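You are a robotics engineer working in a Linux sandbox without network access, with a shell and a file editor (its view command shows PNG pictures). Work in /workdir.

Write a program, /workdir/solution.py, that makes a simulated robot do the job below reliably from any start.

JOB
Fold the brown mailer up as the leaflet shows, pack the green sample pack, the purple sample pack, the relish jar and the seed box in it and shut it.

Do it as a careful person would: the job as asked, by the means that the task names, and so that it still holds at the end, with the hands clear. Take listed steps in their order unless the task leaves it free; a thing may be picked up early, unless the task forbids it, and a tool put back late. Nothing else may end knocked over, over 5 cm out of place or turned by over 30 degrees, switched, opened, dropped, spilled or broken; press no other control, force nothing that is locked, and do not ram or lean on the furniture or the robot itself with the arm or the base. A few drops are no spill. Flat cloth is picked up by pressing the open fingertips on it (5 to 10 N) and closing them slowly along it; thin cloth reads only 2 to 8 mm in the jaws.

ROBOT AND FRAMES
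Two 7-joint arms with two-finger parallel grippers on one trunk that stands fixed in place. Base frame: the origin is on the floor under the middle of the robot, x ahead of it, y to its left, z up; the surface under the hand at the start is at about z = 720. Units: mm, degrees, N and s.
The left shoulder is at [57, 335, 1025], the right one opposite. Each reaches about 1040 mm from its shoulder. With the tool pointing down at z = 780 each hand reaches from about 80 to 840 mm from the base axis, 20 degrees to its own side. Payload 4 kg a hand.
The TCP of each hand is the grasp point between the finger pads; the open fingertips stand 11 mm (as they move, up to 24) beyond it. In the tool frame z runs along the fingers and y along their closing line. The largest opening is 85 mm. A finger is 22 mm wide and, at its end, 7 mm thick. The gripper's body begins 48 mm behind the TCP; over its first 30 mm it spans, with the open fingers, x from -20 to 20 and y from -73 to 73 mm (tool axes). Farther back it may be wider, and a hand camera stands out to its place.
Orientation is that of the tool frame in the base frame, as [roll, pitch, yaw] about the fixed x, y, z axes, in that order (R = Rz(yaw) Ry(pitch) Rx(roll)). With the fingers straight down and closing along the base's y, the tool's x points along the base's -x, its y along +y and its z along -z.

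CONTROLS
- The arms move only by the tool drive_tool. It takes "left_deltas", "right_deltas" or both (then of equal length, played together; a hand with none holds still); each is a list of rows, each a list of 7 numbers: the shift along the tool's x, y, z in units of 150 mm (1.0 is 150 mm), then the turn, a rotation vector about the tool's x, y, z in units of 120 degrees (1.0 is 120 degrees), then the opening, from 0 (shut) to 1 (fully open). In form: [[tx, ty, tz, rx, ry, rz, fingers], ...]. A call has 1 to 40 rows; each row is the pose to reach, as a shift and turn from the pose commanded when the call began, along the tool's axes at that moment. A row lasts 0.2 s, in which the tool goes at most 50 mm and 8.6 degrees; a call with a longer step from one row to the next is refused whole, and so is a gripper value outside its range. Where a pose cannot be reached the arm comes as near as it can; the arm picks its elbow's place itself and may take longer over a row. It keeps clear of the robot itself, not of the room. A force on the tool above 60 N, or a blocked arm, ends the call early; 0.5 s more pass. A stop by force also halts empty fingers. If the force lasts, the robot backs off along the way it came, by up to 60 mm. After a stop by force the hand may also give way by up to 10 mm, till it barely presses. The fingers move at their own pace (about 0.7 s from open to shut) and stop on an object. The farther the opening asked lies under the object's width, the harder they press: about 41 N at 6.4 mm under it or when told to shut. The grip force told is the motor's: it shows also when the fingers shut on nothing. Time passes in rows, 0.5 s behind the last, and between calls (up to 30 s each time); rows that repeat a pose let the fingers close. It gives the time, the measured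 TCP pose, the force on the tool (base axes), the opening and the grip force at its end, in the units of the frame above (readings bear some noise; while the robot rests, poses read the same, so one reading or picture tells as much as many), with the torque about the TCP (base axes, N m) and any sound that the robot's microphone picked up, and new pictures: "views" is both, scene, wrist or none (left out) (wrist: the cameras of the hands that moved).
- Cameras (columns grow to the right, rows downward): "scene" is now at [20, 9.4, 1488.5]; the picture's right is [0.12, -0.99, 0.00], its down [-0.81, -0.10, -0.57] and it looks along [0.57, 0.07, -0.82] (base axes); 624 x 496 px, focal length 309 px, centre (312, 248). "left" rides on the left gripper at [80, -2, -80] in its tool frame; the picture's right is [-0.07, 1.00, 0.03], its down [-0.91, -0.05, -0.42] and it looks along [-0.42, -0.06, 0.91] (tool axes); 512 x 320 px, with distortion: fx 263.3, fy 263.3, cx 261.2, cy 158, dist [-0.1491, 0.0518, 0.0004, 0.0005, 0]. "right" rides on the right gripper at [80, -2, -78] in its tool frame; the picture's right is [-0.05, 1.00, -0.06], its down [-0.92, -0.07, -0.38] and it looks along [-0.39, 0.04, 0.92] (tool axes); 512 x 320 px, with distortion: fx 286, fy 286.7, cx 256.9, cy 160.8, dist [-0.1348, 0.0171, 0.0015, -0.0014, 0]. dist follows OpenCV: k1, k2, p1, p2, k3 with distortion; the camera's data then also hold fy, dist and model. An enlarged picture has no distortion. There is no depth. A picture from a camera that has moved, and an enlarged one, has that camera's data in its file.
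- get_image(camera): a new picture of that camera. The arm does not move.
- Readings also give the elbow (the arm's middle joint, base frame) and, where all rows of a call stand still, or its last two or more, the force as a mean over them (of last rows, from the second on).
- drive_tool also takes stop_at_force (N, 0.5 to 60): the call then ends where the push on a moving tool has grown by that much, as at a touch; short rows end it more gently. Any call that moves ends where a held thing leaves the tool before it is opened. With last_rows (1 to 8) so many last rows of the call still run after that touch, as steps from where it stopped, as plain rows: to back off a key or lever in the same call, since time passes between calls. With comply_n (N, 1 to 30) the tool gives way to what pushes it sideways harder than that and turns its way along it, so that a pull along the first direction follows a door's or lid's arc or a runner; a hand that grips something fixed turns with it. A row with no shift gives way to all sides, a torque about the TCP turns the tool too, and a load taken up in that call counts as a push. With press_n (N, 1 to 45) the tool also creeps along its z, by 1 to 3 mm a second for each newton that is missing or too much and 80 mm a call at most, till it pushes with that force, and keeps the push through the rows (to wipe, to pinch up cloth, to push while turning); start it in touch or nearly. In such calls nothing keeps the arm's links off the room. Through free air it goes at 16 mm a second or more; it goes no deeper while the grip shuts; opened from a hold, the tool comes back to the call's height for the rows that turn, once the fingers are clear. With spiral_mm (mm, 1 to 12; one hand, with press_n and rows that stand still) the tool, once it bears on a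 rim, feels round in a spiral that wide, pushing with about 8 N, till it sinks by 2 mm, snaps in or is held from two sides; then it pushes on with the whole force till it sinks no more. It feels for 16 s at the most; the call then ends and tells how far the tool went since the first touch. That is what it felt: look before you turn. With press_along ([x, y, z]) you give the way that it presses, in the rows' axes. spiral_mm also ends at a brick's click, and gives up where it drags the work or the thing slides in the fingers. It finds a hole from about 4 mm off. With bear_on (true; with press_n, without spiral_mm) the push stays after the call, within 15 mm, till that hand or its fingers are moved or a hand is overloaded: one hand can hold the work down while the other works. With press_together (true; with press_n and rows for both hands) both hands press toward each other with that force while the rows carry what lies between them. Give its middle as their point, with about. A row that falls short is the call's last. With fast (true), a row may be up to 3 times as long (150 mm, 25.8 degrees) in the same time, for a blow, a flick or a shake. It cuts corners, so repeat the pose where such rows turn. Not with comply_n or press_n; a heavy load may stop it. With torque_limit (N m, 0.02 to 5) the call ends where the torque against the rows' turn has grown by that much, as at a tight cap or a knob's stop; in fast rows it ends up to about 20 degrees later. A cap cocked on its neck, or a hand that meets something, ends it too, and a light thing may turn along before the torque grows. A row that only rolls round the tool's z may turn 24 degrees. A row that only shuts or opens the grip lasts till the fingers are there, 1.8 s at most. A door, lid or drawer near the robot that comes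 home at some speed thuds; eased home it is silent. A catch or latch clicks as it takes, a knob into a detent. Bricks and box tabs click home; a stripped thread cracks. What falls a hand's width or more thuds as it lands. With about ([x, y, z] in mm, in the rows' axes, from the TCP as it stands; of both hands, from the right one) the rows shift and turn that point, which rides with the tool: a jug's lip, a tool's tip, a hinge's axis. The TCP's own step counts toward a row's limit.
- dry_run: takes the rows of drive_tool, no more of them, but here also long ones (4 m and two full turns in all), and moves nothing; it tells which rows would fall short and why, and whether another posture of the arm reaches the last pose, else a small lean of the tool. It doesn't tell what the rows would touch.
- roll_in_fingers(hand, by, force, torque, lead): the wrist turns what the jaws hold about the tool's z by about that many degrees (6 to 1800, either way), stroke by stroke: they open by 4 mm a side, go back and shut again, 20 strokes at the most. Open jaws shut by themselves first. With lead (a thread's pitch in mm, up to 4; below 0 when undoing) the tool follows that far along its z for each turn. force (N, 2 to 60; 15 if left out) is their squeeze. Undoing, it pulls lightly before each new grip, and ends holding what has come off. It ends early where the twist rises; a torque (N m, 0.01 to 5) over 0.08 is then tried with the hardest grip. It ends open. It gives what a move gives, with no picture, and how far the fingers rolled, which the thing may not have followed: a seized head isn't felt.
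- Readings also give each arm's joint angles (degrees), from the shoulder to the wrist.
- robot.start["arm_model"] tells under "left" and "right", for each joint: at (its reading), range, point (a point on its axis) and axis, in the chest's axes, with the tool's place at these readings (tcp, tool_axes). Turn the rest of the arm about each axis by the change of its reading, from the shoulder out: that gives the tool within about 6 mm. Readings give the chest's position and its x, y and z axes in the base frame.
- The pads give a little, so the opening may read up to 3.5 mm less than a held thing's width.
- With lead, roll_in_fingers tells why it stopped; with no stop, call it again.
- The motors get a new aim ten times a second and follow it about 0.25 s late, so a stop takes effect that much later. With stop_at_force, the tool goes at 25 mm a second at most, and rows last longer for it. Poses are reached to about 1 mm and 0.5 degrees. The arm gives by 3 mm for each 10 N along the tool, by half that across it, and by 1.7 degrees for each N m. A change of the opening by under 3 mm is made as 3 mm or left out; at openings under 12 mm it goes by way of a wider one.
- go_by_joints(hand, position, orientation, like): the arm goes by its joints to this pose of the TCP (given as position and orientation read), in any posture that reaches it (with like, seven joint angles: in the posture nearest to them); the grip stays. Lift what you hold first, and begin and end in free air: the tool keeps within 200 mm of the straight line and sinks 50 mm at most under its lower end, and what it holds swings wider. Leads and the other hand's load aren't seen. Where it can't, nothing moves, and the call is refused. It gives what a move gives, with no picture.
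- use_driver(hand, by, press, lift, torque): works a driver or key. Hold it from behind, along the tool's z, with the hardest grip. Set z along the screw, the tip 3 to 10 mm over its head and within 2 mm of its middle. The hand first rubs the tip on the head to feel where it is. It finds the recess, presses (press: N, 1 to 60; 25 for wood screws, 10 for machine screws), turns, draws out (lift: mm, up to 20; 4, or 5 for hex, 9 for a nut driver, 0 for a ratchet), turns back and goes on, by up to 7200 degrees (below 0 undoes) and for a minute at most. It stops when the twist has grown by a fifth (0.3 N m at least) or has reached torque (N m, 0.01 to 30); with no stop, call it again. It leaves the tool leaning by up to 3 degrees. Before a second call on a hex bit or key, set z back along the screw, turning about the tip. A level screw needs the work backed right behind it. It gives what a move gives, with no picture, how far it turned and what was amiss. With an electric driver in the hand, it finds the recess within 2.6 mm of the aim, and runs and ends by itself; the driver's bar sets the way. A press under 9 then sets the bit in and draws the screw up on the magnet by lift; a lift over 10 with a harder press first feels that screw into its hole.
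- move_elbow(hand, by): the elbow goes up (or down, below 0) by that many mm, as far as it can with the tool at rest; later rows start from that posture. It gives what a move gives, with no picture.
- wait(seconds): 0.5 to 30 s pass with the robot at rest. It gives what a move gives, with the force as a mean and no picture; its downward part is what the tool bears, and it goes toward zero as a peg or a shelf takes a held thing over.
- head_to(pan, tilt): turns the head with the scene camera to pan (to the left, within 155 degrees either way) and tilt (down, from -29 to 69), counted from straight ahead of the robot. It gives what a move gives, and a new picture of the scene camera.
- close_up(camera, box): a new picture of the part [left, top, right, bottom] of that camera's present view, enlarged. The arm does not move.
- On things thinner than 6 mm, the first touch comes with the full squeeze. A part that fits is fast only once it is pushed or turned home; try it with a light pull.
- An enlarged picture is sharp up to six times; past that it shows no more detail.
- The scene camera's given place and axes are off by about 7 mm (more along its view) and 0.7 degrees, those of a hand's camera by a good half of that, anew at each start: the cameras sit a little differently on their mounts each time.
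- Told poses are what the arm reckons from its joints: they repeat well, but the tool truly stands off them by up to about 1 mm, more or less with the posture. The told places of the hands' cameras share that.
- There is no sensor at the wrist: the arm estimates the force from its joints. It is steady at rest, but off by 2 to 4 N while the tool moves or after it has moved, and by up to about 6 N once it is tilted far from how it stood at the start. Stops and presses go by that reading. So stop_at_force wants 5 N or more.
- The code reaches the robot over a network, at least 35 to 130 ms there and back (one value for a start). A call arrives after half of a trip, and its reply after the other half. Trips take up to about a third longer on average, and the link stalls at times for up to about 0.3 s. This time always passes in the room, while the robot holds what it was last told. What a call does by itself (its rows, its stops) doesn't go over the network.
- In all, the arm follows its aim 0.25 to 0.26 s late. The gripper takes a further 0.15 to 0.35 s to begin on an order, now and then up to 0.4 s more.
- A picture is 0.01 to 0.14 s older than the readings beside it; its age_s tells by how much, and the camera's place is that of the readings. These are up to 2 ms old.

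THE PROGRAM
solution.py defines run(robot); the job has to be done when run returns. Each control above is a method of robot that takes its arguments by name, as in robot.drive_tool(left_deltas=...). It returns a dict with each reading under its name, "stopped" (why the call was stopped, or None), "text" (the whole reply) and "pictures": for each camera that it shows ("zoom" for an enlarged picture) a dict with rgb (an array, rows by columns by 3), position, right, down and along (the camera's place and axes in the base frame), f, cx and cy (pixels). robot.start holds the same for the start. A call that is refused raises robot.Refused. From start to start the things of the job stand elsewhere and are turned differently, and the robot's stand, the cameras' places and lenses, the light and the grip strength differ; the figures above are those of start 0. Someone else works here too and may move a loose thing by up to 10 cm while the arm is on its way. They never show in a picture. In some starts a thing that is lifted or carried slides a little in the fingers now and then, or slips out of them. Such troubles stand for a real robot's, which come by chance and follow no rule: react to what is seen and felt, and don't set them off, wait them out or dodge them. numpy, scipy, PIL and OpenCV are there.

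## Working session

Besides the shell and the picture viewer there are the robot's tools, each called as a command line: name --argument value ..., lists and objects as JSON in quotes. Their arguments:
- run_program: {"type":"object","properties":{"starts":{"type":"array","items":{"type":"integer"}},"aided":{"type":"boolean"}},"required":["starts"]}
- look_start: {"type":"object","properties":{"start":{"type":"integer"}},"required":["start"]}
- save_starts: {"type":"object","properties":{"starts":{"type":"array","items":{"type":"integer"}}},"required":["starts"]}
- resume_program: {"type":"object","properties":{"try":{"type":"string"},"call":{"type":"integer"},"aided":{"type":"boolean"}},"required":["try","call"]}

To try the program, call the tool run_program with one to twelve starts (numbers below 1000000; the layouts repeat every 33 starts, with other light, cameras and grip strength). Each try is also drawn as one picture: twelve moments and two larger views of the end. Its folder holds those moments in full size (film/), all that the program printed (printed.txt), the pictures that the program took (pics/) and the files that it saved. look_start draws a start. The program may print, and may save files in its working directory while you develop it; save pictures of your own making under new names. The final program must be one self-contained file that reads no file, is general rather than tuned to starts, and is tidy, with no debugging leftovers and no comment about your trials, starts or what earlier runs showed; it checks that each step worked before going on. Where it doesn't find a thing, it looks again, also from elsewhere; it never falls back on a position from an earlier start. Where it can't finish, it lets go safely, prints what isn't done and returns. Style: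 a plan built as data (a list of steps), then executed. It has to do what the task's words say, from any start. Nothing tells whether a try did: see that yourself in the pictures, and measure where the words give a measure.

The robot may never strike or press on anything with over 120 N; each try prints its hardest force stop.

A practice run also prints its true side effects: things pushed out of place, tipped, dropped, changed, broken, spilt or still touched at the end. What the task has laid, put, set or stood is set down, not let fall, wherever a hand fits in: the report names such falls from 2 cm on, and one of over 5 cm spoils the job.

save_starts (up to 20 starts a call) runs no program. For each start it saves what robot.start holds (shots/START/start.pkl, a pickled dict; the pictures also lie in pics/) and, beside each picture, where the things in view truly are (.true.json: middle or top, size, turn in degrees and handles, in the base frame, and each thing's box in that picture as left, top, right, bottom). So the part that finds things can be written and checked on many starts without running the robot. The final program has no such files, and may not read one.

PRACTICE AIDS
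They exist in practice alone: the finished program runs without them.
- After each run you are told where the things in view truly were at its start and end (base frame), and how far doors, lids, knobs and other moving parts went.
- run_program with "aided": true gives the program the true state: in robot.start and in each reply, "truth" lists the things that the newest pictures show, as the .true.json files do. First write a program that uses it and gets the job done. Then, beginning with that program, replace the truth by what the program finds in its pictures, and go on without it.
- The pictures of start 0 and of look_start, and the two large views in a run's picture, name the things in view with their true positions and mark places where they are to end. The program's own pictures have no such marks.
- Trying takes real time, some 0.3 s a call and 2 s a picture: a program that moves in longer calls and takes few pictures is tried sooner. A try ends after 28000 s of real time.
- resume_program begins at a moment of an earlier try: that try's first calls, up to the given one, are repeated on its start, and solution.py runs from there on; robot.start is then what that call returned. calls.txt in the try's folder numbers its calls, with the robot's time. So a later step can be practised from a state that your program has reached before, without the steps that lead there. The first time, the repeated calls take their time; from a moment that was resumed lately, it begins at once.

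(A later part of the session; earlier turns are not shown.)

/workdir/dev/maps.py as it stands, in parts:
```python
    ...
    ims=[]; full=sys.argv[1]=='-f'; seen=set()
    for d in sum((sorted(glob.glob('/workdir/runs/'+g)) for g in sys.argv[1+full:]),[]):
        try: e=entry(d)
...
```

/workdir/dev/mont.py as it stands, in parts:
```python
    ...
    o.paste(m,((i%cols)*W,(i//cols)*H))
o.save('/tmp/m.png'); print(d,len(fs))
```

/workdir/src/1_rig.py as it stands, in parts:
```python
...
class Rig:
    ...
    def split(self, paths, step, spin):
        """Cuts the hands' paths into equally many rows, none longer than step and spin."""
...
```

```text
truly, parts that move: brown mailer right back ear turns from 90 (shut) to 0 (open) degrees: 0 at the start, -25.1 to 154.9 on the way, 89.5 at the end; brown mailer right lid wing turns from 90 (shut) to 0 (open) degrees: 0 at the start, -0.4 to 165.3 on the way, 98.1 at the end; brown mailer right wall top turns from 90 (shut) to 0 (open) degrees: 0 at the start, 0 to 98.8 on the way, 92.7 at the end; brown mailer right inner wall turns from 90 (shut) to 0 (open) degrees: 0 at the start, 0 to 110.6 on the way, 86.6 at the end; brown mailer right outer wall turns from 90 (shut) to 0 (open) degrees: -0 at the start, -0.1 to 90.7 on the way, 89.5 at the end; brown mailer back wall turns from 90 (shut) to 0 (open) degrees: -0 at the start, -0 to 147.9 on the way, 91 at the end; brown mailer left wall top turns from 90 (shut) to 0 (open) degrees: 0 at the start, 0 to 94.4 on the way, 90.2 at the end; brown mailer left inner wall turns from 90 (shut) to 0 (open) degrees: 0 at the start, 0 to 110.5 on the way, 89.1 at the end
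The mailer is folded, packed and shut.

start 3963: the program ran to its end; ended at 854 s after 408 calls; force stops 0; side effects: none; picture: runs/066_start3963/film.png
truly, at the start (base frame, mm): brown mailer middle [596.0, -29.0, 719.0], turned -174.0 degrees; sample pack middle [815.0, 280.0, 733.0], turned 85.0 degrees; brown mailer inside top [596.0, -33.0, 720.0], turned -174.0 degrees; sample pack middle [541.0, 276.0, 733.0], turned -25.0 degrees; relish jar middle [848.0, -78.0, 736.0], turned -27.0 degrees; seed box middle [727.0, -333.0, 726.0], turned 26.0 degrees; brown mailer right lid wing middle [505.0, -209.0, 719.0], turned to 0.0 degrees (shut 90.0, open 0.0); brown mailer tuck flap middle [621.0, -277.0, 719.0], turned to -0.0 degrees (shut 90.0, open 0.0); brown mailer lid middle [613.0, -197.0, 719.0], turned to -0.0 degrees (shut 90.0, open 0.0); brown mailer right back ear middle [485.0, -124.0, 719.0], turned to 0.0 degrees (shut 90.0, open 0.0); brown mailer back wall middle [605.0, -114.0, 719.0], turned to -0.0 degrees (shut 90.0, open 0.0); brown mailer left lid wing middle [721.0, -187.0, 719.0], turned to 0.0 degrees (shut 90.0, open 0.0); brown mailer right front ear middle [469.0, 43.0, 719.0], turned to -0.0 degrees (shut 90.0, open 0.0); brown mailer front wall middle [588.0, 56.0, 719.0], turned to 0.0 degrees (shut 90.0, open 0.0); spray bottle middle [416.0, 438.0, 852.0], turned -115.0 degrees; brown mailer right outer wall middle [469.0, -41.0, 719.0], turned to -0.0 degrees (shut 90.0, open 0.0)
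truly, at the end (base frame, mm): brown mailer middle [516.0, -70.0, 719.0], turned -91.0 degrees; sample pack middle [535.0, -15.0, 736.0], turned 88.0 degrees; brown mailer inside top [520.0, -70.0, 720.0], turned -91.0 degrees; sample pack middle [534.0, -127.0, 736.0], turned -91.0 degrees; seed box middle [492.0, -70.0, 729.0], turned 179.0 degrees; spray bottle middle [416.0, 438.0, 852.0], turned -115.0 degrees; brown mailer right wall top middle [515.0, -165.0, 777.0], turned to 89.2 degrees (shut 90.0, open 0.0); brown mailer right front ear middle [483.0, -165.0, 747.0], turned to 89.5 degrees (shut 90.0, open 0.0); brown mailer right outer wall middle [515.0, -168.0, 748.0], turned to 89.5 degrees (shut 90.0, open 0.0); brown mailer right lid wing middle [516.0, -154.0, 754.0], turned to 98.7 degrees (shut 90.0, open 0.0); brown mailer right inner wall middle [515.0, -161.0, 749.0], turned to 90.1 degrees (shut 90.0, open 0.0); brown mailer right back ear middle [546.0, -165.0, 746.0], turned to 89.5 degrees (shut 90.0, open 0.0); brown mailer lid middle [517.0, -70.0, 775.0], turned to 91.4 degrees (shut 90.0, open 0.0); brown mailer front wall middle [459.0, -69.0, 748.0], turned to 89.4 degrees (shut 90.0, open 0.0); brown mailer tuck flap middle [462.0, -69.0, 747.0], turned to 88.1 degrees (shut 90.0, open 0.0)
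truly, parts that move: brown mailer right lid wing turns from 90 (shut) to 0 (open) degrees: 0 at the start, -0.5 to 167.3 on the way, 98.7 at the end; brown mailer tuck flap turns from 90 (shut) to 0 (open) degrees: -0 at the start, -0 to 103.7 on the way, 88.1 at the end; brown mailer lid turns from 90 (shut) to 0 (open) degrees: -0 at the start, -4.5 to 91.4 on the way, 91.4 at the end; brown mailer right back ear turns from 90 (shut) to 0 (open) degrees: 0 at the start, -42 to 154.3 on the way, 89.5 at the end; brown mailer back wall turns from 90 (shut) to 0 (open) degrees: -0 at the start, -0 to 151.9 on the way, 91 at the end; brown mailer left lid wing turns from 90 (shut) to 0 (open) degrees: 0 at the start, -0.5 to 168.6 on the way, 99.7 at the end; brown mailer right front ear turns from 90 (shut) to 0 (open) degrees: -0 at the start, -59 to 172 on the way, 89.5 at the end; brown mailer front wall turns from 90 (shut) to 0 (open) degrees: 0 at the start, 0 to 155 on the way, 89.4 at the end
The mailer is folded, packed and shut.

start 3964: the program ran to its end; ended at 822 s after 394 calls; force stops 0; side effects: none; picture: runs/066_start3964/film.png
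truly, at the start (base frame, mm): brown mailer middle [622.0, 49.0, 729.0], turned 118.0 degrees; sample pack middle [485.0, 325.0, 744.0], turned -60.0 degrees; brown mailer inside top [619.0, 47.0, 730.0], turned 118.0 degrees; sample pack middle [729.0, 298.0, 744.0], turned 118.0 degrees; relish jar middle [699.0, -300.0, 745.0], turned -76.0 degrees; seed box middle [859.0, -266.0, 736.0], turned -13.0 degrees; brown mailer right inner wall middle [533.0, 219.0, 729.0], turned to 0.0 degrees (shut 90.0, open 0.0); brown mailer right wall top middle [548.0, 191.0, 729.0], turned to 0.0 degrees (shut 90.0, open 0.0); brown mailer right outer wall middle [563.0, 162.0, 729.0], turned to -0.0 degrees (shut 90.0, open 0.0); brown mailer right back ear middle [492.0, 116.0, 729.0], turned to 0.0 degrees (shut 90.0, open 0.0); brown mailer right front ear middle [641.0, 194.0, 729.0], turned to -0.0 degrees (shut 90.0, open 0.0); brown mailer right lid wing middle [421.0, 65.0, 729.0], turned to 0.0 degrees (shut 90.0, open 0.0); brown mailer back wall middle [547.0, 9.0, 729.0], turned to -0.0 degrees (shut 90.0, open 0.0); brown mailer front wall middle [698.0, 89.0, 729.0], turned to 0.0 degrees (shut 90.0, open 0.0); brown mailer lid middle [472.0, -30.0, 729.0], turned to -0.0 degrees (shut 90.0, open 0.0); keeper bar middle [537.0, 552.0, 732.0], turned 0.0 degrees
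truly, at the end (base frame, mm): brown mailer middle [495.0, -31.0, 729.0], turned -92.0 degrees; sample pack middle [514.0, 26.0, 747.0], turned -92.0 degrees; brown mailer inside top [499.0, -31.0, 730.0], turned -92.0 degrees; sample pack middle [509.0, -91.0, 747.0], turned 87.0 degrees; relish jar middle [525.0, -33.0, 748.0], turned 74.0 degrees; seed box middle [472.0, -31.0, 739.0], turned 178.0 degrees; brown mailer right wall top middle [492.0, -126.0, 787.0], turned to 93.0 degrees (shut 90.0, open 0.0); brown mailer right front ear middle [460.0, -125.0, 757.0], turned to 89.5 degrees (shut 90.0, open 0.0); brown mailer right outer wall middle [492.0, -130.0, 758.0], turned to 89.5 degrees (shut 90.0, open 0.0); brown mailer right lid wing middle [493.0, -115.0, 764.0], turned to 98.4 degrees (shut 90.0, open 0.0); brown mailer right inner wall middle [492.0, -123.0, 758.0], turned to 86.3 degrees (shut 90.0, open 0.0); brown mailer right back ear middle [523.0, -127.0, 756.0], turned to 89.5 degrees (shut 90.0, open 0.0); brown mailer left wall top middle [499.0, 64.0, 787.0], turned to 90.3 degrees (shut 90.0, open 0.0); brown mailer left front ear middle [467.0, 65.0, 757.0], turned to 89.5 degrees (shut 90.0, open 0.0); brown mailer left outer wall middle [499.0, 67.0, 758.0], turned to 89.5 degrees (shut 90.0, open 0.0); brown mailer lid middle [496.0, -31.0, 785.0], turned to 91.3 degrees (shut 90.0, open 0.0)
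truly, parts that move: brown mailer right inner wall turns from 90 (shut) to 0 (open) degrees: 0 at the start, 0 to 110.4 on the way, 86.3 at the end; brown mailer right wall top turns from 90 (shut) to 0 (open) degrees: 0 at the start, 0 to 98.4 on the way, 93 at the end; brown mailer right outer wall turns from 90 (shut) to 0 (open) degrees: -0 at the start, -0.1 to 90.8 on the way, 89.5 at the end; brown mailer right back ear turns from 90 (shut) to 0 (open) degrees: 0 at the start, -40.4 to 156 on the way, 89.5 at the end; brown mailer right front ear turns from 90 (shut) to 0 (open) degrees: -0 at the start, -63.7 to 172 on the way, 89.5 at the end; brown mailer right lid wing turns from 90 (shut) to 0 (open) degrees: 0 at the start, -0.5 to 166.7 on the way, 98.4 at the end; brown mailer back wall turns from 90 (shut) to 0 (open) degrees: -0 at the start, -0 to 151.6 on the way, 91.1 at the end; brown mailer front wall turns from 90 (shut) to 0 (open) degrees: 0 at the start, 0 to 156.4 on the way, 89.3 at the end
The mailer is folded, packed and shut.

start 3965: the program ran to its end; ended at 858 s after 423 calls; force stops 0; side effects: none; picture: runs/066_start3965/film.png
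truly, at the start (base frame, mm): brown mailer middle [664.0, 113.0, 716.0], turned 115.0 degrees; sample pack middle [411.0, -167.0, 731.0], turned 42.0 degrees; brown mailer inside top [661.0, 111.0, 717.0], turned 115.0 degrees; sample pack middle [476.0, 320.0, 731.0], turned 130.0 degrees; relish jar middle [661.0, 426.0, 733.0], turned 81.0 degrees; seed box middle [544.0, -177.0, 723.0], turned -3.0 degrees; brown mailer right inner wall middle [582.0, 286.0, 716.0], turned to 0.0 degrees (shut 90.0, open 0.0); brown mailer right wall top middle [596.0, 258.0, 716.0], turned to 0.0 degrees (shut 90.0, open 0.0); brown mailer right outer wall middle [610.0, 228.0, 716.0], turned to -0.0 degrees (shut 90.0, open 0.0); brown mailer right back ear middle [537.0, 185.0, 716.0], turned to 0.0 degrees (shut 90.0, open 0.0); spray bottle middle [307.0, 499.0, 849.0], turned -2.0 degrees; brown mailer right front ear middle [689.0, 258.0, 716.0], turned to -0.0 degrees (shut 90.0, open 0.0); brown mailer right lid wing middle [464.0, 138.0, 716.0], turned to 0.0 degrees (shut 90.0, open 0.0); brown mailer tuck flap middle [439.0, 6.0, 716.0], turned to -0.0 degrees (shut 90.0, open 0.0); brown mailer left lid wing middle [557.0, -58.0, 716.0], turned to 0.0 degrees (shut 90.0, open 0.0); brown mailer lid middle [511.0, 40.0, 716.0], turned to -0.0 degrees (shut 90.0, open 0.0)
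truly, at the end (base frame, mm): brown mailer middle [507.0, -52.0, 716.0], turned -91.0 degrees; sample pack middle [524.0, -109.0, 734.0], turned 89.0 degrees; relish jar middle [538.0, -53.0, 736.0], turned 20.0 degrees; spray bottle middle [307.0, 499.0, 849.0], turned -2.0 degrees; brown mailer right wall top middle [506.0, -147.0, 774.0], turned to 92.9 degrees (shut 90.0, open 0.0); brown mailer right front ear middle [474.0, -147.0, 744.0], turned to 89.5 degrees (shut 90.0, open 0.0); brown mailer right outer wall middle [506.0, -151.0, 745.0], turned to 89.5 degrees (shut 90.0, open 0.0); brown mailer right lid wing middle [506.0, -136.0, 751.0], turned to 97.8 degrees (shut 90.0, open 0.0); brown mailer right inner wall middle [506.0, -144.0, 745.0], turned to 86.4 degrees (shut 90.0, open 0.0); brown mailer right back ear middle [537.0, -148.0, 743.0], turned to 89.5 degrees (shut 90.0, open 0.0); brown mailer lid middle [508.0, -52.0, 772.0], turned to 91.4 degrees (shut 90.0, open 0.0); brown mailer left wall top middle [509.0, 43.0, 774.0], turned to 92.7 degrees (shut 90.0, open 0.0); brown mailer front wall middle [451.0, -51.0, 745.0], turned to 89.3 degrees (shut 90.0, open 0.0); brown mailer tuck flap middle [454.0, -51.0, 744.0], turned to 88.2 degrees (shut 90.0, open 0.0)
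truly, parts that move: brown mailer right inner wall turns from 90 (shut) to 0 (open) degrees: 0 at the start, 0 to 110.9 on the way, 86.4 at the end; brown mailer right wall top turns from 90 (shut) to 0 (open) degrees: 0 at the start, 0 to 98.7 on the way, 92.9 at the end; brown mailer right outer wall turns from 90 (shut) to 0 (open) degrees: -0 at the start, -0.1 to 90.7 on the way, 89.5 at the end; brown mailer right back ear turns from 90 (shut) to 0 (open) degrees: 0 at the start, -32.2 to 153.4 on the way, 89.5 at the end; brown mailer right front ear turns from 90 (shut) to 0 (open) degrees: -0 at the start, -58.8 to 172 on the way, 89.5 at the end; brown mailer right lid wing turns from 90 (shut) to 0 (open) degrees: 0 at the start, -0.5 to 165.7 on the way, 97.8 at the end; brown mailer tuck flap turns from 90 (shut) to 0 (open) degrees: -0 at the start, -0 to 104.3 on the way, 88.2 at the end; brown mailer left lid wing turns from 90 (shut) to 0 (open) degrees: 0 at the start, -0.6 to 167 on the way, 98.5 at the end
Trying to pack the seed box: stopped in row 20 (left hand): the held thing left the tool; the commanded pose is now the measured one
The mailer is folded, packed and shut.

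start 3966: the program ran to its end; ended at 841 s after 407 calls; force stops 0; side effects: none; picture: runs/066_start3966/film.png
truly, at the start (base frame, mm): brown mailer middle [680.0, 17.0, 714.0], turned 87.0 degrees; sample pack middle [450.0, -129.0, 728.0], turned -161.0 degrees; brown mailer inside top [676.0, 17.0, 715.0], turned 87.0 degrees; sample pack middle [632.0, 335.0, 728.0], turned -166.0 degrees; relish jar middle [540.0, 236.0, 729.0], turned 176.0 degrees; seed box middle [542.0, -320.0, 721.0], turned 39.0 degrees; brown mailer left lid wing middle [504.0, -82.0, 714.0], turned to 0.0 degrees (shut 90.0, open 0.0); brown mailer right back ear middle [603.0, 141.0, 714.0], turned to 0.0 degrees (shut 90.0, open 0.0); brown mailer right inner wall middle [691.0, 208.0, 714.0], turned to 0.0 degrees (shut 90.0, open 0.0); brown mailer right lid wing middle [516.0, 135.0, 714.0], turned to 0.0 degrees (shut 90.0, open 0.0); brown mailer left back ear middle [589.0, -98.0, 714.0], turned to 0.0 degrees (shut 90.0, open 0.0); spray bottle middle [413.0, 521.0, 847.0], turned -178.0 degrees; brown mailer right wall top middle [689.0, 176.0, 714.0], turned to 0.0 degrees (shut 90.0, open 0.0); brown mailer left inner wall middle [669.0, -175.0, 714.0], turned to 0.0 degrees (shut 90.0, open 0.0); brown mailer right outer wall middle [687.0, 144.0, 714.0], turned to -0.0 degrees (shut 90.0, open 0.0); brown mailer left wall top middle [671.0, -143.0, 714.0], turned to 0.0 degrees (shut 90.0, open 0.0)
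truly, at the end (base frame, mm): brown mailer middle [513.0, -62.0, 714.0], turned -91.0 degrees; brown mailer inside top [517.0, -62.0, 715.0], turned -91.0 degrees; sample pack middle [529.0, -120.0, 731.0], turned 89.0 degrees; relish jar middle [543.0, -63.0, 732.0], turned 26.0 degrees; spray bottle middle [413.0, 521.0, 847.0], turned -178.0 degrees; brown mailer right wall top middle [511.0, -157.0, 772.0], turned to 92.8 degrees (shut 90.0, open 0.0); brown mailer right front ear middle [479.0, -157.0, 742.0], turned to 89.5 degrees (shut 90.0, open 0.0); brown mailer right outer wall middle [511.0, -161.0, 743.0], turned to 89.5 degrees (shut 90.0, open 0.0); brown mailer right lid wing middle [512.0, -146.0, 748.0], turned to 97.7 degrees (shut 90.0, open 0.0); brown mailer right inner wall middle [511.0, -154.0, 743.0], turned to 86.5 degrees (shut 90.0, open 0.0); brown mailer right back ear middle [542.0, -158.0, 741.0], turned to 89.5 degrees (shut 90.0, open 0.0); brown mailer lid middle [513.0, -62.0, 770.0], turned to 91.3 degrees (shut 90.0, open 0.0); brown mailer front wall middle [456.0, -61.0, 743.0], turned to 89.3 degrees (shut 90.0, open 0.0); brown mailer tuck flap middle [459.0, -61.0, 742.0], turned to 88.2 degrees (shut 90.0, open 0.0); brown mailer left wall top middle [514.0, 33.0, 772.0], turned to 91.7 degrees (shut 90.0, open 0.0)
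truly, parts that move: brown mailer left lid wing turns from 90 (shut) to 0 (open) degrees: 0 at the start, -0.8 to 165.7 on the way, 97.2 at the end; brown mailer right back ear turns from 90 (shut) to 0 (open) degrees: 0 at the start, -34.1 to 153.9 on the way, 89.5 at the end; brown mailer right inner wall turns from 90 (shut) to 0 (open) degrees: 0 at the start, 0 to 110.8 on the way, 86.5 at the end; brown mailer right lid wing turns from 90 (shut) to 0 (open) degrees: 0 at the start, -0.5 to 165.2 on the way, 97.7 at the end; brown mailer left back ear turns from 90 (shut) to 0 (open) degrees: 0 at the start, -34.1 to 155.7 on the way, 89.5 at the end; brown mailer right wall top turns from 90 (shut) to 0 (open) degrees: 0 at the start, 0 to 98.7 on the way, 92.8 at the end; brown mailer left inner wall turns from 90 (shut) to 0 (open) degrees: 0 at the start, 0 to 102.7 on the way, 87.6 at the end; brown mailer right outer wall turns from 90 (shut) to 0 (open) degrees: -0 at the start, -0.1 to 90.6 on the way, 89.5 at the end
The mailer is folded, packed and shut.

start 3968: the program ran to its end; ended at 855 s after 418 calls; force stops 0; side effects: none; picture: runs/066_start3968/film.png
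truly, at the start (base frame, mm): brown mailer middle [529.0, -70.0, 716.0], turned 3.0 degrees; sample pack middle [756.0, -256.0, 730.0], turned -14.0 degrees; brown mailer inside top [529.0, -66.0, 717.0], turned 3.0 degrees; sample pack middle [737.0, 228.0, 730.0], turned -106.0 degrees; relish jar middle [614.0, 235.0, 731.0], turned -41.0 degrees; seed box middle [551.0, -271.0, 723.0], turned -11.0 degrees; brown mailer front wall middle [533.0, -155.0, 716.0], turned to 0.0 degrees (shut 90.0, open 0.0); brown mailer left front ear middle [413.0, -159.0, 716.0], turned to -0.0 degrees (shut 90.0, open 0.0); brown mailer left outer wall middle [402.0, -76.0, 716.0], turned to -0.0 degrees (shut 90.0, open 0.0); brown mailer right front ear middle [653.0, -148.0, 716.0], turned to -0.0 degrees (shut 90.0, open 0.0); brown mailer left lid wing middle [413.0, 95.0, 716.0], turned to 0.0 degrees (shut 90.0, open 0.0); brown mailer left wall top middle [369.0, -77.0, 716.0], turned to 0.0 degrees (shut 90.0, open 0.0); brown mailer lid middle [521.0, 100.0, 716.0], turned to -0.0 degrees (shut 90.0, open 0.0); brown mailer tuck flap middle [517.0, 180.0, 716.0], turned to -0.0 degrees (shut 90.0, open 0.0); brown mailer left inner wall middle [338.0, -79.0, 716.0], turned to 0.0 degrees (shut 90.0, open 0.0); brown mailer left back ear middle [405.0, 9.0, 716.0], turned to 0.0 degrees (shut 90.0, open 0.0)
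truly, at the end (base frame, mm): brown mailer middle [501.0, -69.0, 716.0], turned -89.0 degrees; sample pack middle [518.0, -14.0, 733.0], turned -89.0 degrees; brown mailer inside top [505.0, -69.0, 717.0], turned -89.0 degrees; sample pack middle [521.0, -125.0, 733.0], turned -89.0 degrees; relish jar middle [533.0, -69.0, 734.0], turned 170.0 degrees; seed box middle [477.0, -71.0, 726.0], turned -179.0 degrees; brown mailer right wall top middle [503.0, -164.0, 774.0], turned to 91.8 degrees (shut 90.0, open 0.0); brown mailer right front ear middle [471.0, -165.0, 744.0], turned to 89.5 degrees (shut 90.0, open 0.0); brown mailer right outer wall middle [503.0, -168.0, 745.0], turned to 89.5 degrees (shut 90.0, open 0.0); brown mailer right lid wing middle [503.0, -153.0, 750.0], turned to 97.5 degrees (shut 90.0, open 0.0); brown mailer right inner wall middle [503.0, -160.0, 745.0], turned to 87.5 degrees (shut 90.0, open 0.0); brown mailer right back ear middle [534.0, -163.0, 743.0], turned to 89.5 degrees (shut 90.0, open 0.0); keeper bar middle [462.0, 504.0, 719.0], turned 47.0 degrees; brown mailer lid middle [501.0, -69.0, 771.0], turned to 91.4 degrees (shut 90.0, open 0.0); brown mailer front wall middle [444.0, -71.0, 744.0], turned to 89.4 degrees (shut 90.0, open 0.0); brown mailer tuck flap middle [447.0, -71.0, 743.0], turned to 88.1 degrees (shut 90.0, open 0.0)
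truly, parts that move: brown mailer front wall turns from 90 (shut) to 0 (open) degrees: 0 at the start, 0 to 155.8 on the way, 89.4 at the end; brown mailer left front ear turns from 90 (shut) to 0 (open) degrees: -0 at the start, -61.8 to 172 on the way, 89.5 at the end; brown mailer left outer wall turns from 90 (shut) to 0 (open) degrees: -0 at the start, -0.1 to 90.9 on the way, 89.5 at the end; brown mailer right front ear turns from 90 (shut) to 0 (open) degrees: -0 at the start, -61.8 to 172 on the way, 89.5 at the end; brown mailer left lid wing turns from 90 (shut) to 0 (open) degrees: 0 at the start, -0.5 to 164.2 on the way, 94.2 at the end; brown mailer left wall top turns from 90 (shut) to 0 (open) degrees: 0 at the start, 0 to 92.8 on the way, 90.6 at the end; brown mailer lid turns from 90 (shut) to 0 (open) degrees: -0 at the start, -3.9 to 91.4 on the way, 91.4 at the end; brown mailer tuck flap turns from 90 (shut) to 0 (open) degrees: -0 at the start, -0 to 105.6 on the way, 88.1 at the end
The mailer is folded, packed and shut.

start 3969: the program ran to its end; ended at 871 s after 418 calls; force stops 0; side effects: none; picture: runs/066_start3969/film.png
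truly, at the start (base frame, mm): brown mailer middle [639.0, 253.0, 714.0], turned -156.0 degrees; sample pack middle [844.0, -130.0, 730.0], turned 79.0 degrees; brown mailer inside top [640.0, 250.0, 715.0], turned -156.0 degrees; sample pack middle [550.0, 449.0, 730.0], turned 108.0 degrees; relish jar middle [682.0, 469.0, 730.0], turned -56.0 degrees; seed box middle [592.0, -143.0, 722.0], turned 93.0 degrees; brown mailer right front ear middle [495.0, 281.0, 714.0], turned to -0.0 degrees (shut 90.0, open 0.0); brown mailer front wall middle [604.0, 331.0, 714.0], turned to 0.0 degrees (shut 90.0, open 0.0); spray bottle middle [375.0, 588.0, 847.0], turned -146.0 degrees; brown mailer right outer wall middle [522.0, 201.0, 714.0], turned to -0.0 degrees (shut 90.0, open 0.0); brown mailer right wall top middle [493.0, 188.0, 714.0], turned to 0.0 degrees (shut 90.0, open 0.0); brown mailer right inner wall middle [464.0, 175.0, 714.0], turned to 0.0 degrees (shut 90.0, open 0.0); brown mailer left front ear middle [714.0, 379.0, 714.0], turned to -0.0 degrees (shut 90.0, open 0.0); brown mailer right back ear middle [563.0, 128.0, 714.0], turned to 0.0 degrees (shut 90.0, open 0.0); brown mailer left outer wall middle [755.0, 305.0, 714.0], turned to -0.0 degrees (shut 90.0, open 0.0); brown mailer back wall middle [673.0, 175.0, 714.0], turned to -0.0 degrees (shut 90.0, open 0.0)
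truly, at the end (base frame, mm): brown mailer middle [511.0, -11.0, 714.0], turned -92.0 degrees; sample pack middle [533.0, 45.0, 733.0], turned 88.0 degrees; sample pack middle [530.0, -67.0, 733.0], turned -92.0 degrees; relish jar middle [542.0, -10.0, 733.0], turned 152.0 degrees; spray bottle middle [375.0, 588.0, 847.0], turned -146.0 degrees; brown mailer right wall top middle [509.0, -106.0, 772.0], turned to 92.7 degrees (shut 90.0, open 0.0); brown mailer left wall top middle [514.0, 84.0, 772.0], turned to 92.6 degrees (shut 90.0, open 0.0); brown mailer right front ear middle [477.0, -105.0, 742.0], turned to 89.5 degrees (shut 90.0, open 0.0); brown mailer right outer wall middle [509.0, -110.0, 743.0], turned to 89.5 degrees (shut 90.0, open 0.0); brown mailer right inner wall middle [509.0, -102.0, 743.0], turned to 86.6 degrees (shut 90.0, open 0.0); brown mailer right lid wing middle [510.0, -95.0, 749.0], turned to 99.3 degrees (shut 90.0, open 0.0); brown mailer left front ear middle [482.0, 85.0, 742.0], turned to 89.5 degrees (shut 90.0, open 0.0); brown mailer right back ear middle [540.0, -107.0, 741.0], turned to 89.5 degrees (shut 90.0, open 0.0); brown mailer left outer wall middle [514.0, 87.0, 743.0], turned to 89.5 degrees (shut 90.0, open 0.0); brown mailer left lid wing middle [514.0, 73.0, 748.0], turned to 97.3 degrees (shut 90.0, open 0.0); brown mailer left inner wall middle [514.0, 80.0, 743.0], turned to 86.7 degrees (shut 90.0, open 0.0)
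truly, parts that move: brown mailer right front ear turns from 90 (shut) to 0 (open) degrees: -0 at the start, -60.4 to 171.2 on the way, 89.5 at the end; brown mailer front wall turns from 90 (shut) to 0 (open) degrees: 0 at the start, 0 to 155.4 on the way, 89.4 at the end; brown mailer right outer wall turns from 90 (shut) to 0 (open) degrees: -0 at the start, -0.1 to 90.8 on the way, 89.5 at the end; brown mailer right wall top turns from 90 (shut) to 0 (open) degrees: 0 at the start, 0 to 98.7 on the way, 92.7 at the end; brown mailer right inner wall turns from 90 (shut) to 0 (open) degrees: 0 at the start, 0 to 110.4 on the way, 86.6 at the end; brown mailer left front ear turns from 90 (shut) to 0 (open) degrees: -0 at the start, -60.4 to 172 on the way, 89.5 at the end; brown mailer right back ear turns from 90 (shut) to 0 (open) degrees: 0 at the start, -41.2 to 156.8 on the way, 89.5 at the end; brown mailer left outer wall turns from 90 (shut) to 0 (open) degrees: -0 at the start, -0.1 to 91 on the way, 89.5 at the end
Trying to pack the seed box: the fingers found no seed box
The mailer is folded, packed and shut.

start 3970: the program ran to its end; ended at 861 s after 406 calls; force stops 0; side effects: none; picture: runs/066_start3970/film.png
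truly, at the start (base frame, mm): brown mailer middle [619.0, -47.0, 720.0], turned -2.0 degrees; sample pack middle [743.0, 310.0, 735.0], turned 132.0 degrees; brown mailer inside top [619.0, -43.0, 722.0], turned -2.0 degrees; sample pack middle [770.0, 228.0, 735.0], turned 26.0 degrees; relish jar middle [466.0, -227.0, 735.0], turned 94.0 degrees; seed box middle [775.0, -233.0, 728.0], turned -103.0 degrees; brown mailer left front ear middle [495.0, -126.0, 720.0], turned to -0.0 degrees (shut 90.0, open 0.0); brown mailer front wall middle [615.0, -132.0, 720.0], turned to 0.0 degrees (shut 90.0, open 0.0); brown mailer left outer wall middle [491.0, -42.0, 720.0], turned to -0.0 degrees (shut 90.0, open 0.0); brown mailer left wall top middle [459.0, -40.0, 720.0], turned to 0.0 degrees (shut 90.0, open 0.0); brown mailer left inner wall middle [427.0, -39.0, 720.0], turned to 0.0 degrees (shut 90.0, open 0.0); brown mailer left lid wing middle [518.0, 128.0, 720.0], turned to 0.0 degrees (shut 90.0, open 0.0); brown mailer tuck flap middle [630.0, 202.0, 720.0], turned to -0.0 degrees (shut 90.0, open 0.0); brown mailer left back ear middle [503.0, 42.0, 720.0], turned to 0.0 degrees (shut 90.0, open 0.0); brown mailer right front ear middle [735.0, -136.0, 720.0], turned to -0.0 degrees (shut 90.0, open 0.0); brown mailer lid middle [626.0, 122.0, 720.0], turned to -0.0 degrees (shut 90.0, open 0.0)
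truly, at the end (base frame, mm): brown mailer middle [515.0, -19.0, 720.0], turned -89.0 degrees; sample pack middle [531.0, 35.0, 738.0], turned 91.0 degrees; brown mailer inside top [519.0, -19.0, 722.0], turned -89.0 degrees; sample pack middle [532.0, -75.0, 738.0], turned -89.0 degrees; relish jar middle [548.0, -20.0, 739.0], turned 35.0 degrees; seed box middle [492.0, -20.0, 731.0], turned 0.0 degrees; brown mailer right wall top middle [516.0, -114.0, 778.0], turned to 92.1 degrees (shut 90.0, open 0.0); brown mailer right front ear middle [484.0, -114.0, 748.0], turned to 89.5 degrees (shut 90.0, open 0.0); brown mailer right outer wall middle [516.0, -118.0, 749.0], turned to 89.5 degrees (shut 90.0, open 0.0); brown mailer left wall top middle [514.0, 76.0, 778.0], turned to 90.0 degrees (shut 90.0, open 0.0); brown mailer right lid wing middle [517.0, -103.0, 755.0], turned to 98.2 degrees (shut 90.0, open 0.0); brown mailer right inner wall middle [516.0, -110.0, 749.0], turned to 87.2 degrees (shut 90.0, open 0.0); brown mailer left front ear middle [482.0, 76.0, 748.0], turned to 89.5 degrees (shut 90.0, open 0.0); brown mailer left outer wall middle [514.0, 80.0, 749.0], turned to 89.5 degrees (shut 90.0, open 0.0); brown mailer left inner wall middle [514.0, 72.0, 750.0], turned to 89.3 degrees (shut 90.0, open 0.0); brown mailer left lid wing middle [515.0, 65.0, 755.0], turned to 98.9 degrees (shut 90.0, open 0.0)
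truly, parts that move: brown mailer left front ear turns from 90 (shut) to 0 (open) degrees: -0 at the start, -61.9 to 172 on the way, 89.5 at the end; brown mailer front wall turns from 90 (shut) to 0 (open) degrees: 0 at the start, 0 to 155.8 on the way, 89.3 at the end; brown mailer left outer wall turns from 90 (shut) to 0 (open) degrees: -0 at the start, -0.1 to 91 on the way, 89.5 at the end; brown mailer left wall top turns from 90 (shut) to 0 (open) degrees: 0 at the start, 0 to 91.6 on the way, 90 at the end; brown mailer left inner wall turns from 90 (shut) to 0 (open) degrees: 0 at the start, 0 to 107.6 on the way, 89.3 at the end; brown mailer left lid wing turns from 90 (shut) to 0 (open) degrees: 0 at the start, -0.5 to 167.6 on the way, 98.9 at the end; brown mailer tuck flap turns from 90 (shut) to 0 (open) degrees: -0 at the start, -0 to 102.9 on the way, 88.2 at the end; brown mailer left back ear turns from 90 (shut) to 0 (open) degrees: 0 at the start, -35.3 to 153.7 on the way, 89.5 at the end
The mailer is folded, packed and shut.

start 3991: the program ran to its end; ended at 855 s after 399 calls; force stops 0; side effects: none; picture: runs/066_start3991/film.png
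truly, at the start (base frame, mm): brown mailer middle [558.0, -67.0, 717.0], turned -14.0 degrees; sample pack middle [802.0, 19.0, 731.0], turned 82.0 degrees; brown mailer inside top [559.0, -63.0, 718.0], turned -14.0 degrees; sample pack middle [655.0, 345.0, 731.0], turned -137.0 degrees; relish jar middle [416.0, 301.0, 733.0], turned -157.0 degrees; seed box middle [813.0, -285.0, 723.0], turned -29.0 degrees; brown mailer front wall middle [537.0, -150.0, 717.0], turned to 0.0 degrees (shut 90.0, open 0.0); brown mailer right front ear middle [654.0, -178.0, 717.0], turned to -0.0 degrees (shut 90.0, open 0.0); brown mailer right outer wall middle [682.0, -98.0, 717.0], turned to -0.0 degrees (shut 90.0, open 0.0); brown mailer right wall top middle [713.0, -106.0, 717.0], turned to 0.0 degrees (shut 90.0, open 0.0); brown mailer left front ear middle [421.0, -120.0, 717.0], turned to -0.0 degrees (shut 90.0, open 0.0); brown mailer right inner wall middle [744.0, -114.0, 717.0], turned to 0.0 degrees (shut 90.0, open 0.0); brown mailer left outer wall middle [435.0, -36.0, 717.0], turned to -0.0 degrees (shut 90.0, open 0.0); brown mailer back wall middle [579.0, 16.0, 717.0], turned to -0.0 degrees (shut 90.0, open 0.0); brown mailer right back ear middle [695.0, -15.0, 717.0], turned to 0.0 degrees (shut 90.0, open 0.0); spray bottle middle [409.0, 498.0, 850.0], turned 124.0 degrees
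truly, at the end (base frame, mm): brown mailer middle [503.0, -73.0, 717.0], turned -91.0 degrees; brown mailer inside top [507.0, -73.0, 718.0], turned -91.0 degrees; sample pack middle [520.0, -131.0, 734.0], turned 89.0 degrees; relish jar middle [533.0, -73.0, 736.0], turned 111.0 degrees; seed box middle [482.0, -72.0, 726.0], turned 179.0 degrees; spray bottle middle [409.0, 498.0, 850.0], turned 124.0 degrees; brown mailer right wall top middle [501.0, -168.0, 774.0], turned to 92.7 degrees (shut 90.0, open 0.0); brown mailer right front ear middle [469.0, -167.0, 745.0], turned to 89.5 degrees (shut 90.0, open 0.0); brown mailer right outer wall middle [501.0, -171.0, 746.0], turned to 89.5 degrees (shut 90.0, open 0.0); brown mailer right lid wing middle [502.0, -157.0, 751.0], turned to 98.2 degrees (shut 90.0, open 0.0); brown mailer right inner wall middle [501.0, -164.0, 746.0], turned to 86.6 degrees (shut 90.0, open 0.0); brown mailer right back ear middle [532.0, -168.0, 744.0], turned to 89.5 degrees (shut 90.0, open 0.0); brown mailer lid middle [503.0, -73.0, 772.0], turned to 91.3 degrees (shut 90.0, open 0.0); brown mailer front wall middle [446.0, -72.0, 745.0], turned to 89.2 degrees (shut 90.0, open 0.0); brown mailer tuck flap middle [449.0, -72.0, 744.0], turned to 88.3 degrees (shut 90.0, open 0.0)
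truly, parts that move: brown mailer front wall turns from 90 (shut) to 0 (open) degrees: 0 at the start, 0 to 153.2 on the way, 89.2 at the end; brown mailer right front ear turns from 90 (shut) to 0 (open) degrees: -0 at the start, -53.1 to 172 on the way, 89.5 at the end; brown mailer right outer wall turns from 90 (shut) to 0 (open) degrees: -0 at the start, -0.1 to 90.8 on the way, 89.5 at the end; brown mailer right wall top turns from 90 (shut) to 0 (open) degrees: 0 at the start, 0 to 98.6 on the way, 92.7 at the end; brown mailer left front ear turns from 90 (shut) to 0 (open) degrees: -0 at the start, -53.1 to 172 on the way, 89.5 at the end; brown mailer right inner wall turns from 90 (shut) to 0 (open) degrees: 0 at the start, 0 to 109.7 on the way, 86.6 at the end; brown mailer left outer wall turns from 90 (shut) to 0 (open) degrees: -0 at the start, -0.1 to 90.9 on the way, 89.5 at the end; brown mailer back wall turns from 90 (shut) to 0 (open) degrees: -0 at the start, -0 to 150.6 on the way, 91.2 at the end
The mailer is folded, packed and shut.
```

```bash
cd /workdir; ls runs/066_start3960/pics/*.png | tail -7; cat > dev/ends.py <<'E'
"""python3 dev/ends.py RUNGLOB: the packed box and the shut lid of each try -> /tmp/m.png"""
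import sys,glob,cv2,numpy as np
ims=[]
for d in sorted(glob.glob('/workdir/runs/'+sys.argv[1])):
    P=sorted(glob.glob(d+'/pics/*.png'))
    a=cv2.imread(P[-4]); h,w=a.shape[:2]; a=cv2.resize(a[int(.3*h):int(.85*h),int(.28*w):int(.72*w)],(250,190))
    b=cv2.resize(cv2.imread(P[-2]),(304,190),interpolation=cv2.INTER_AREA)
    cv2.putText(a,d.split('start')[1],(3,16),0,0.55,(0,0,255),2); ims.append(np.hstack([a,b]))
while len(ims)%3: ims.append(ims[0]*0)
cv2.imwrite('/tmp/m.png',np.vstack([np.hstack(ims[i:i+3]) for i in range(0,len(ims),3)]))
E
python3 dev/ends.py '066*'
```

```text
runs/066_start3960/pics/395_zoom.png
runs/066_start3960/pics/396_zoom.png
runs/066_start3960/pics/411_zoom.png
runs/066_start3960/pics/426_zoom.png
runs/066_start3960/pics/449_zoom.png
runs/066_start3960/pics/451_zoom.png
runs/066_start3960/pics/454_zoom.png
```

View /tmp/m.png

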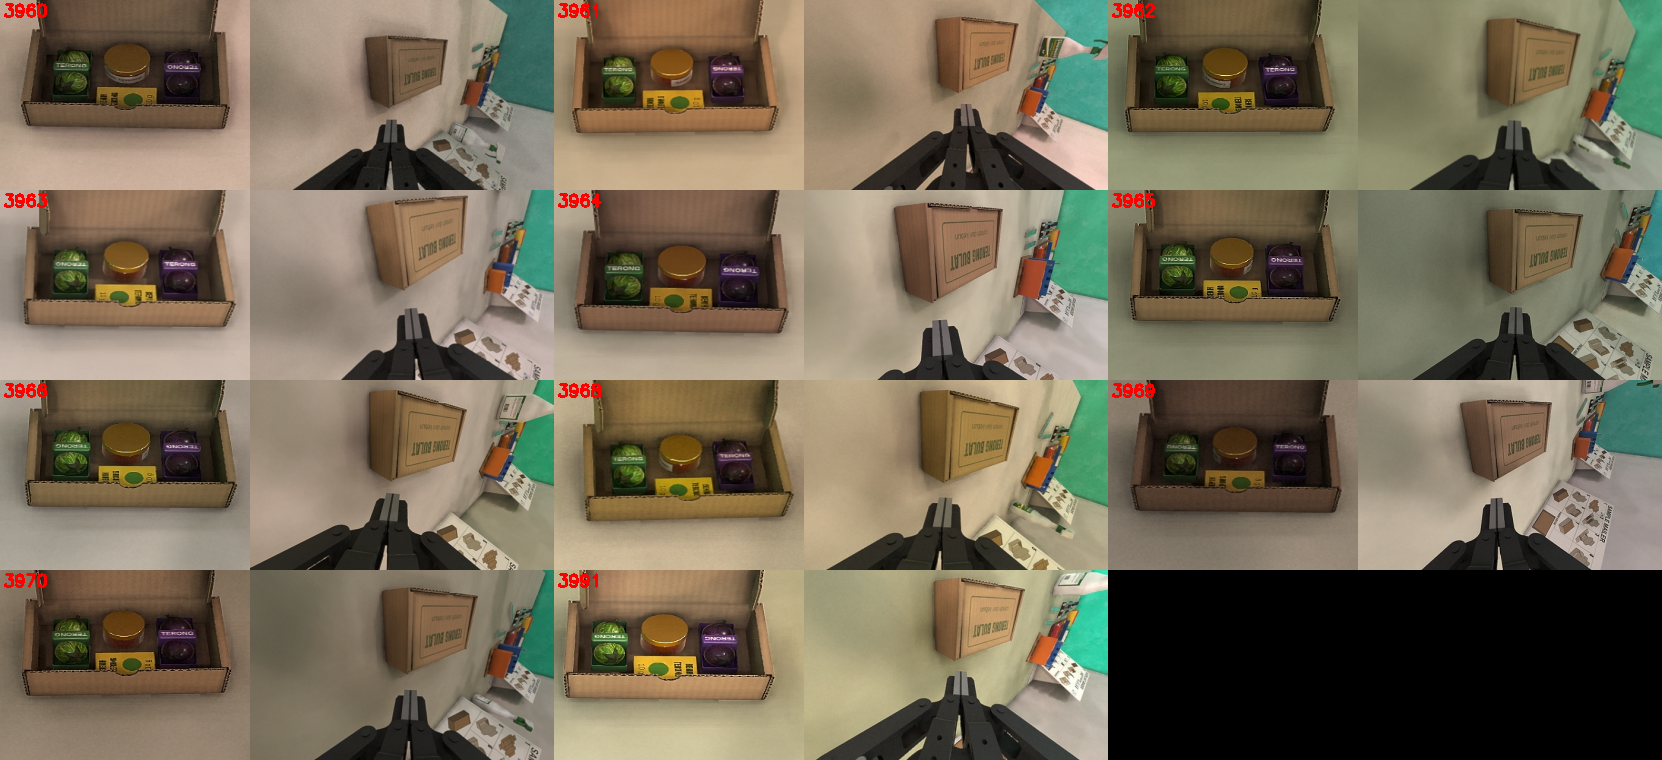

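```bash
cd /workdir && cmp solution.py runs/066_start3991/solution.py && echo same; grep -nE "^(import|from) |#  ?[A-Z]" solution.py | cut -c1-130; cat runs/066*/printed.txt | sort | uniq -c | cut -c1-130
```

```text
same
7:import contextlib
8:import itertools
9:import math
10:import re
11:from collections import namedtuple
13:import cv2
14:import numpy as np
15:from scipy.spatial import cKDTree
16:from scipy.spatial.transform import Rotation
228:            # Card that slides off an empty finger is told like a lost load, so the move goes on from that row.
317:LID_LOW = 30  # From this angle on, the scene camera sees the lid against the box alone.
355:# A kind's shape is what shows its colour, in units of its width and height, with x across the width. length is
600:    # A gleam can pale a thing very much; where its place is known, even a faint colour will do.
623:        # Edges that nowhere lead away from the known things are those of their shadows.
1181:# As the lid comes down: its angle, that of the tuck flap, and the lean of the hand that leads both.
1271:# How each of the goods is held for packing: how far the fingers close under its width, their tips' height over its
1481:        grasp = grasp._replace(ahead=grasp.ahead / 2)  # This keeps the fingers off the front wall.
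1484:    # The knuckles fit between the side walls only near the box's middle. In the box, the hand's camera faces the front.
1490:# A check looks at the work and tells how far it is amiss: 0 is right, and up to 1 will do after the last try.
     11 The mailer is folded, packed and shut.
      1 Trying to clear the relish jar out of the way: the fingers found no relish jar
      1 Trying to pack the seed box: stopped in row 20 (left hand): the held thing left the tool; the commanded pose is now the me
      1 Trying to pack the seed box: the fingers found no seed box
```

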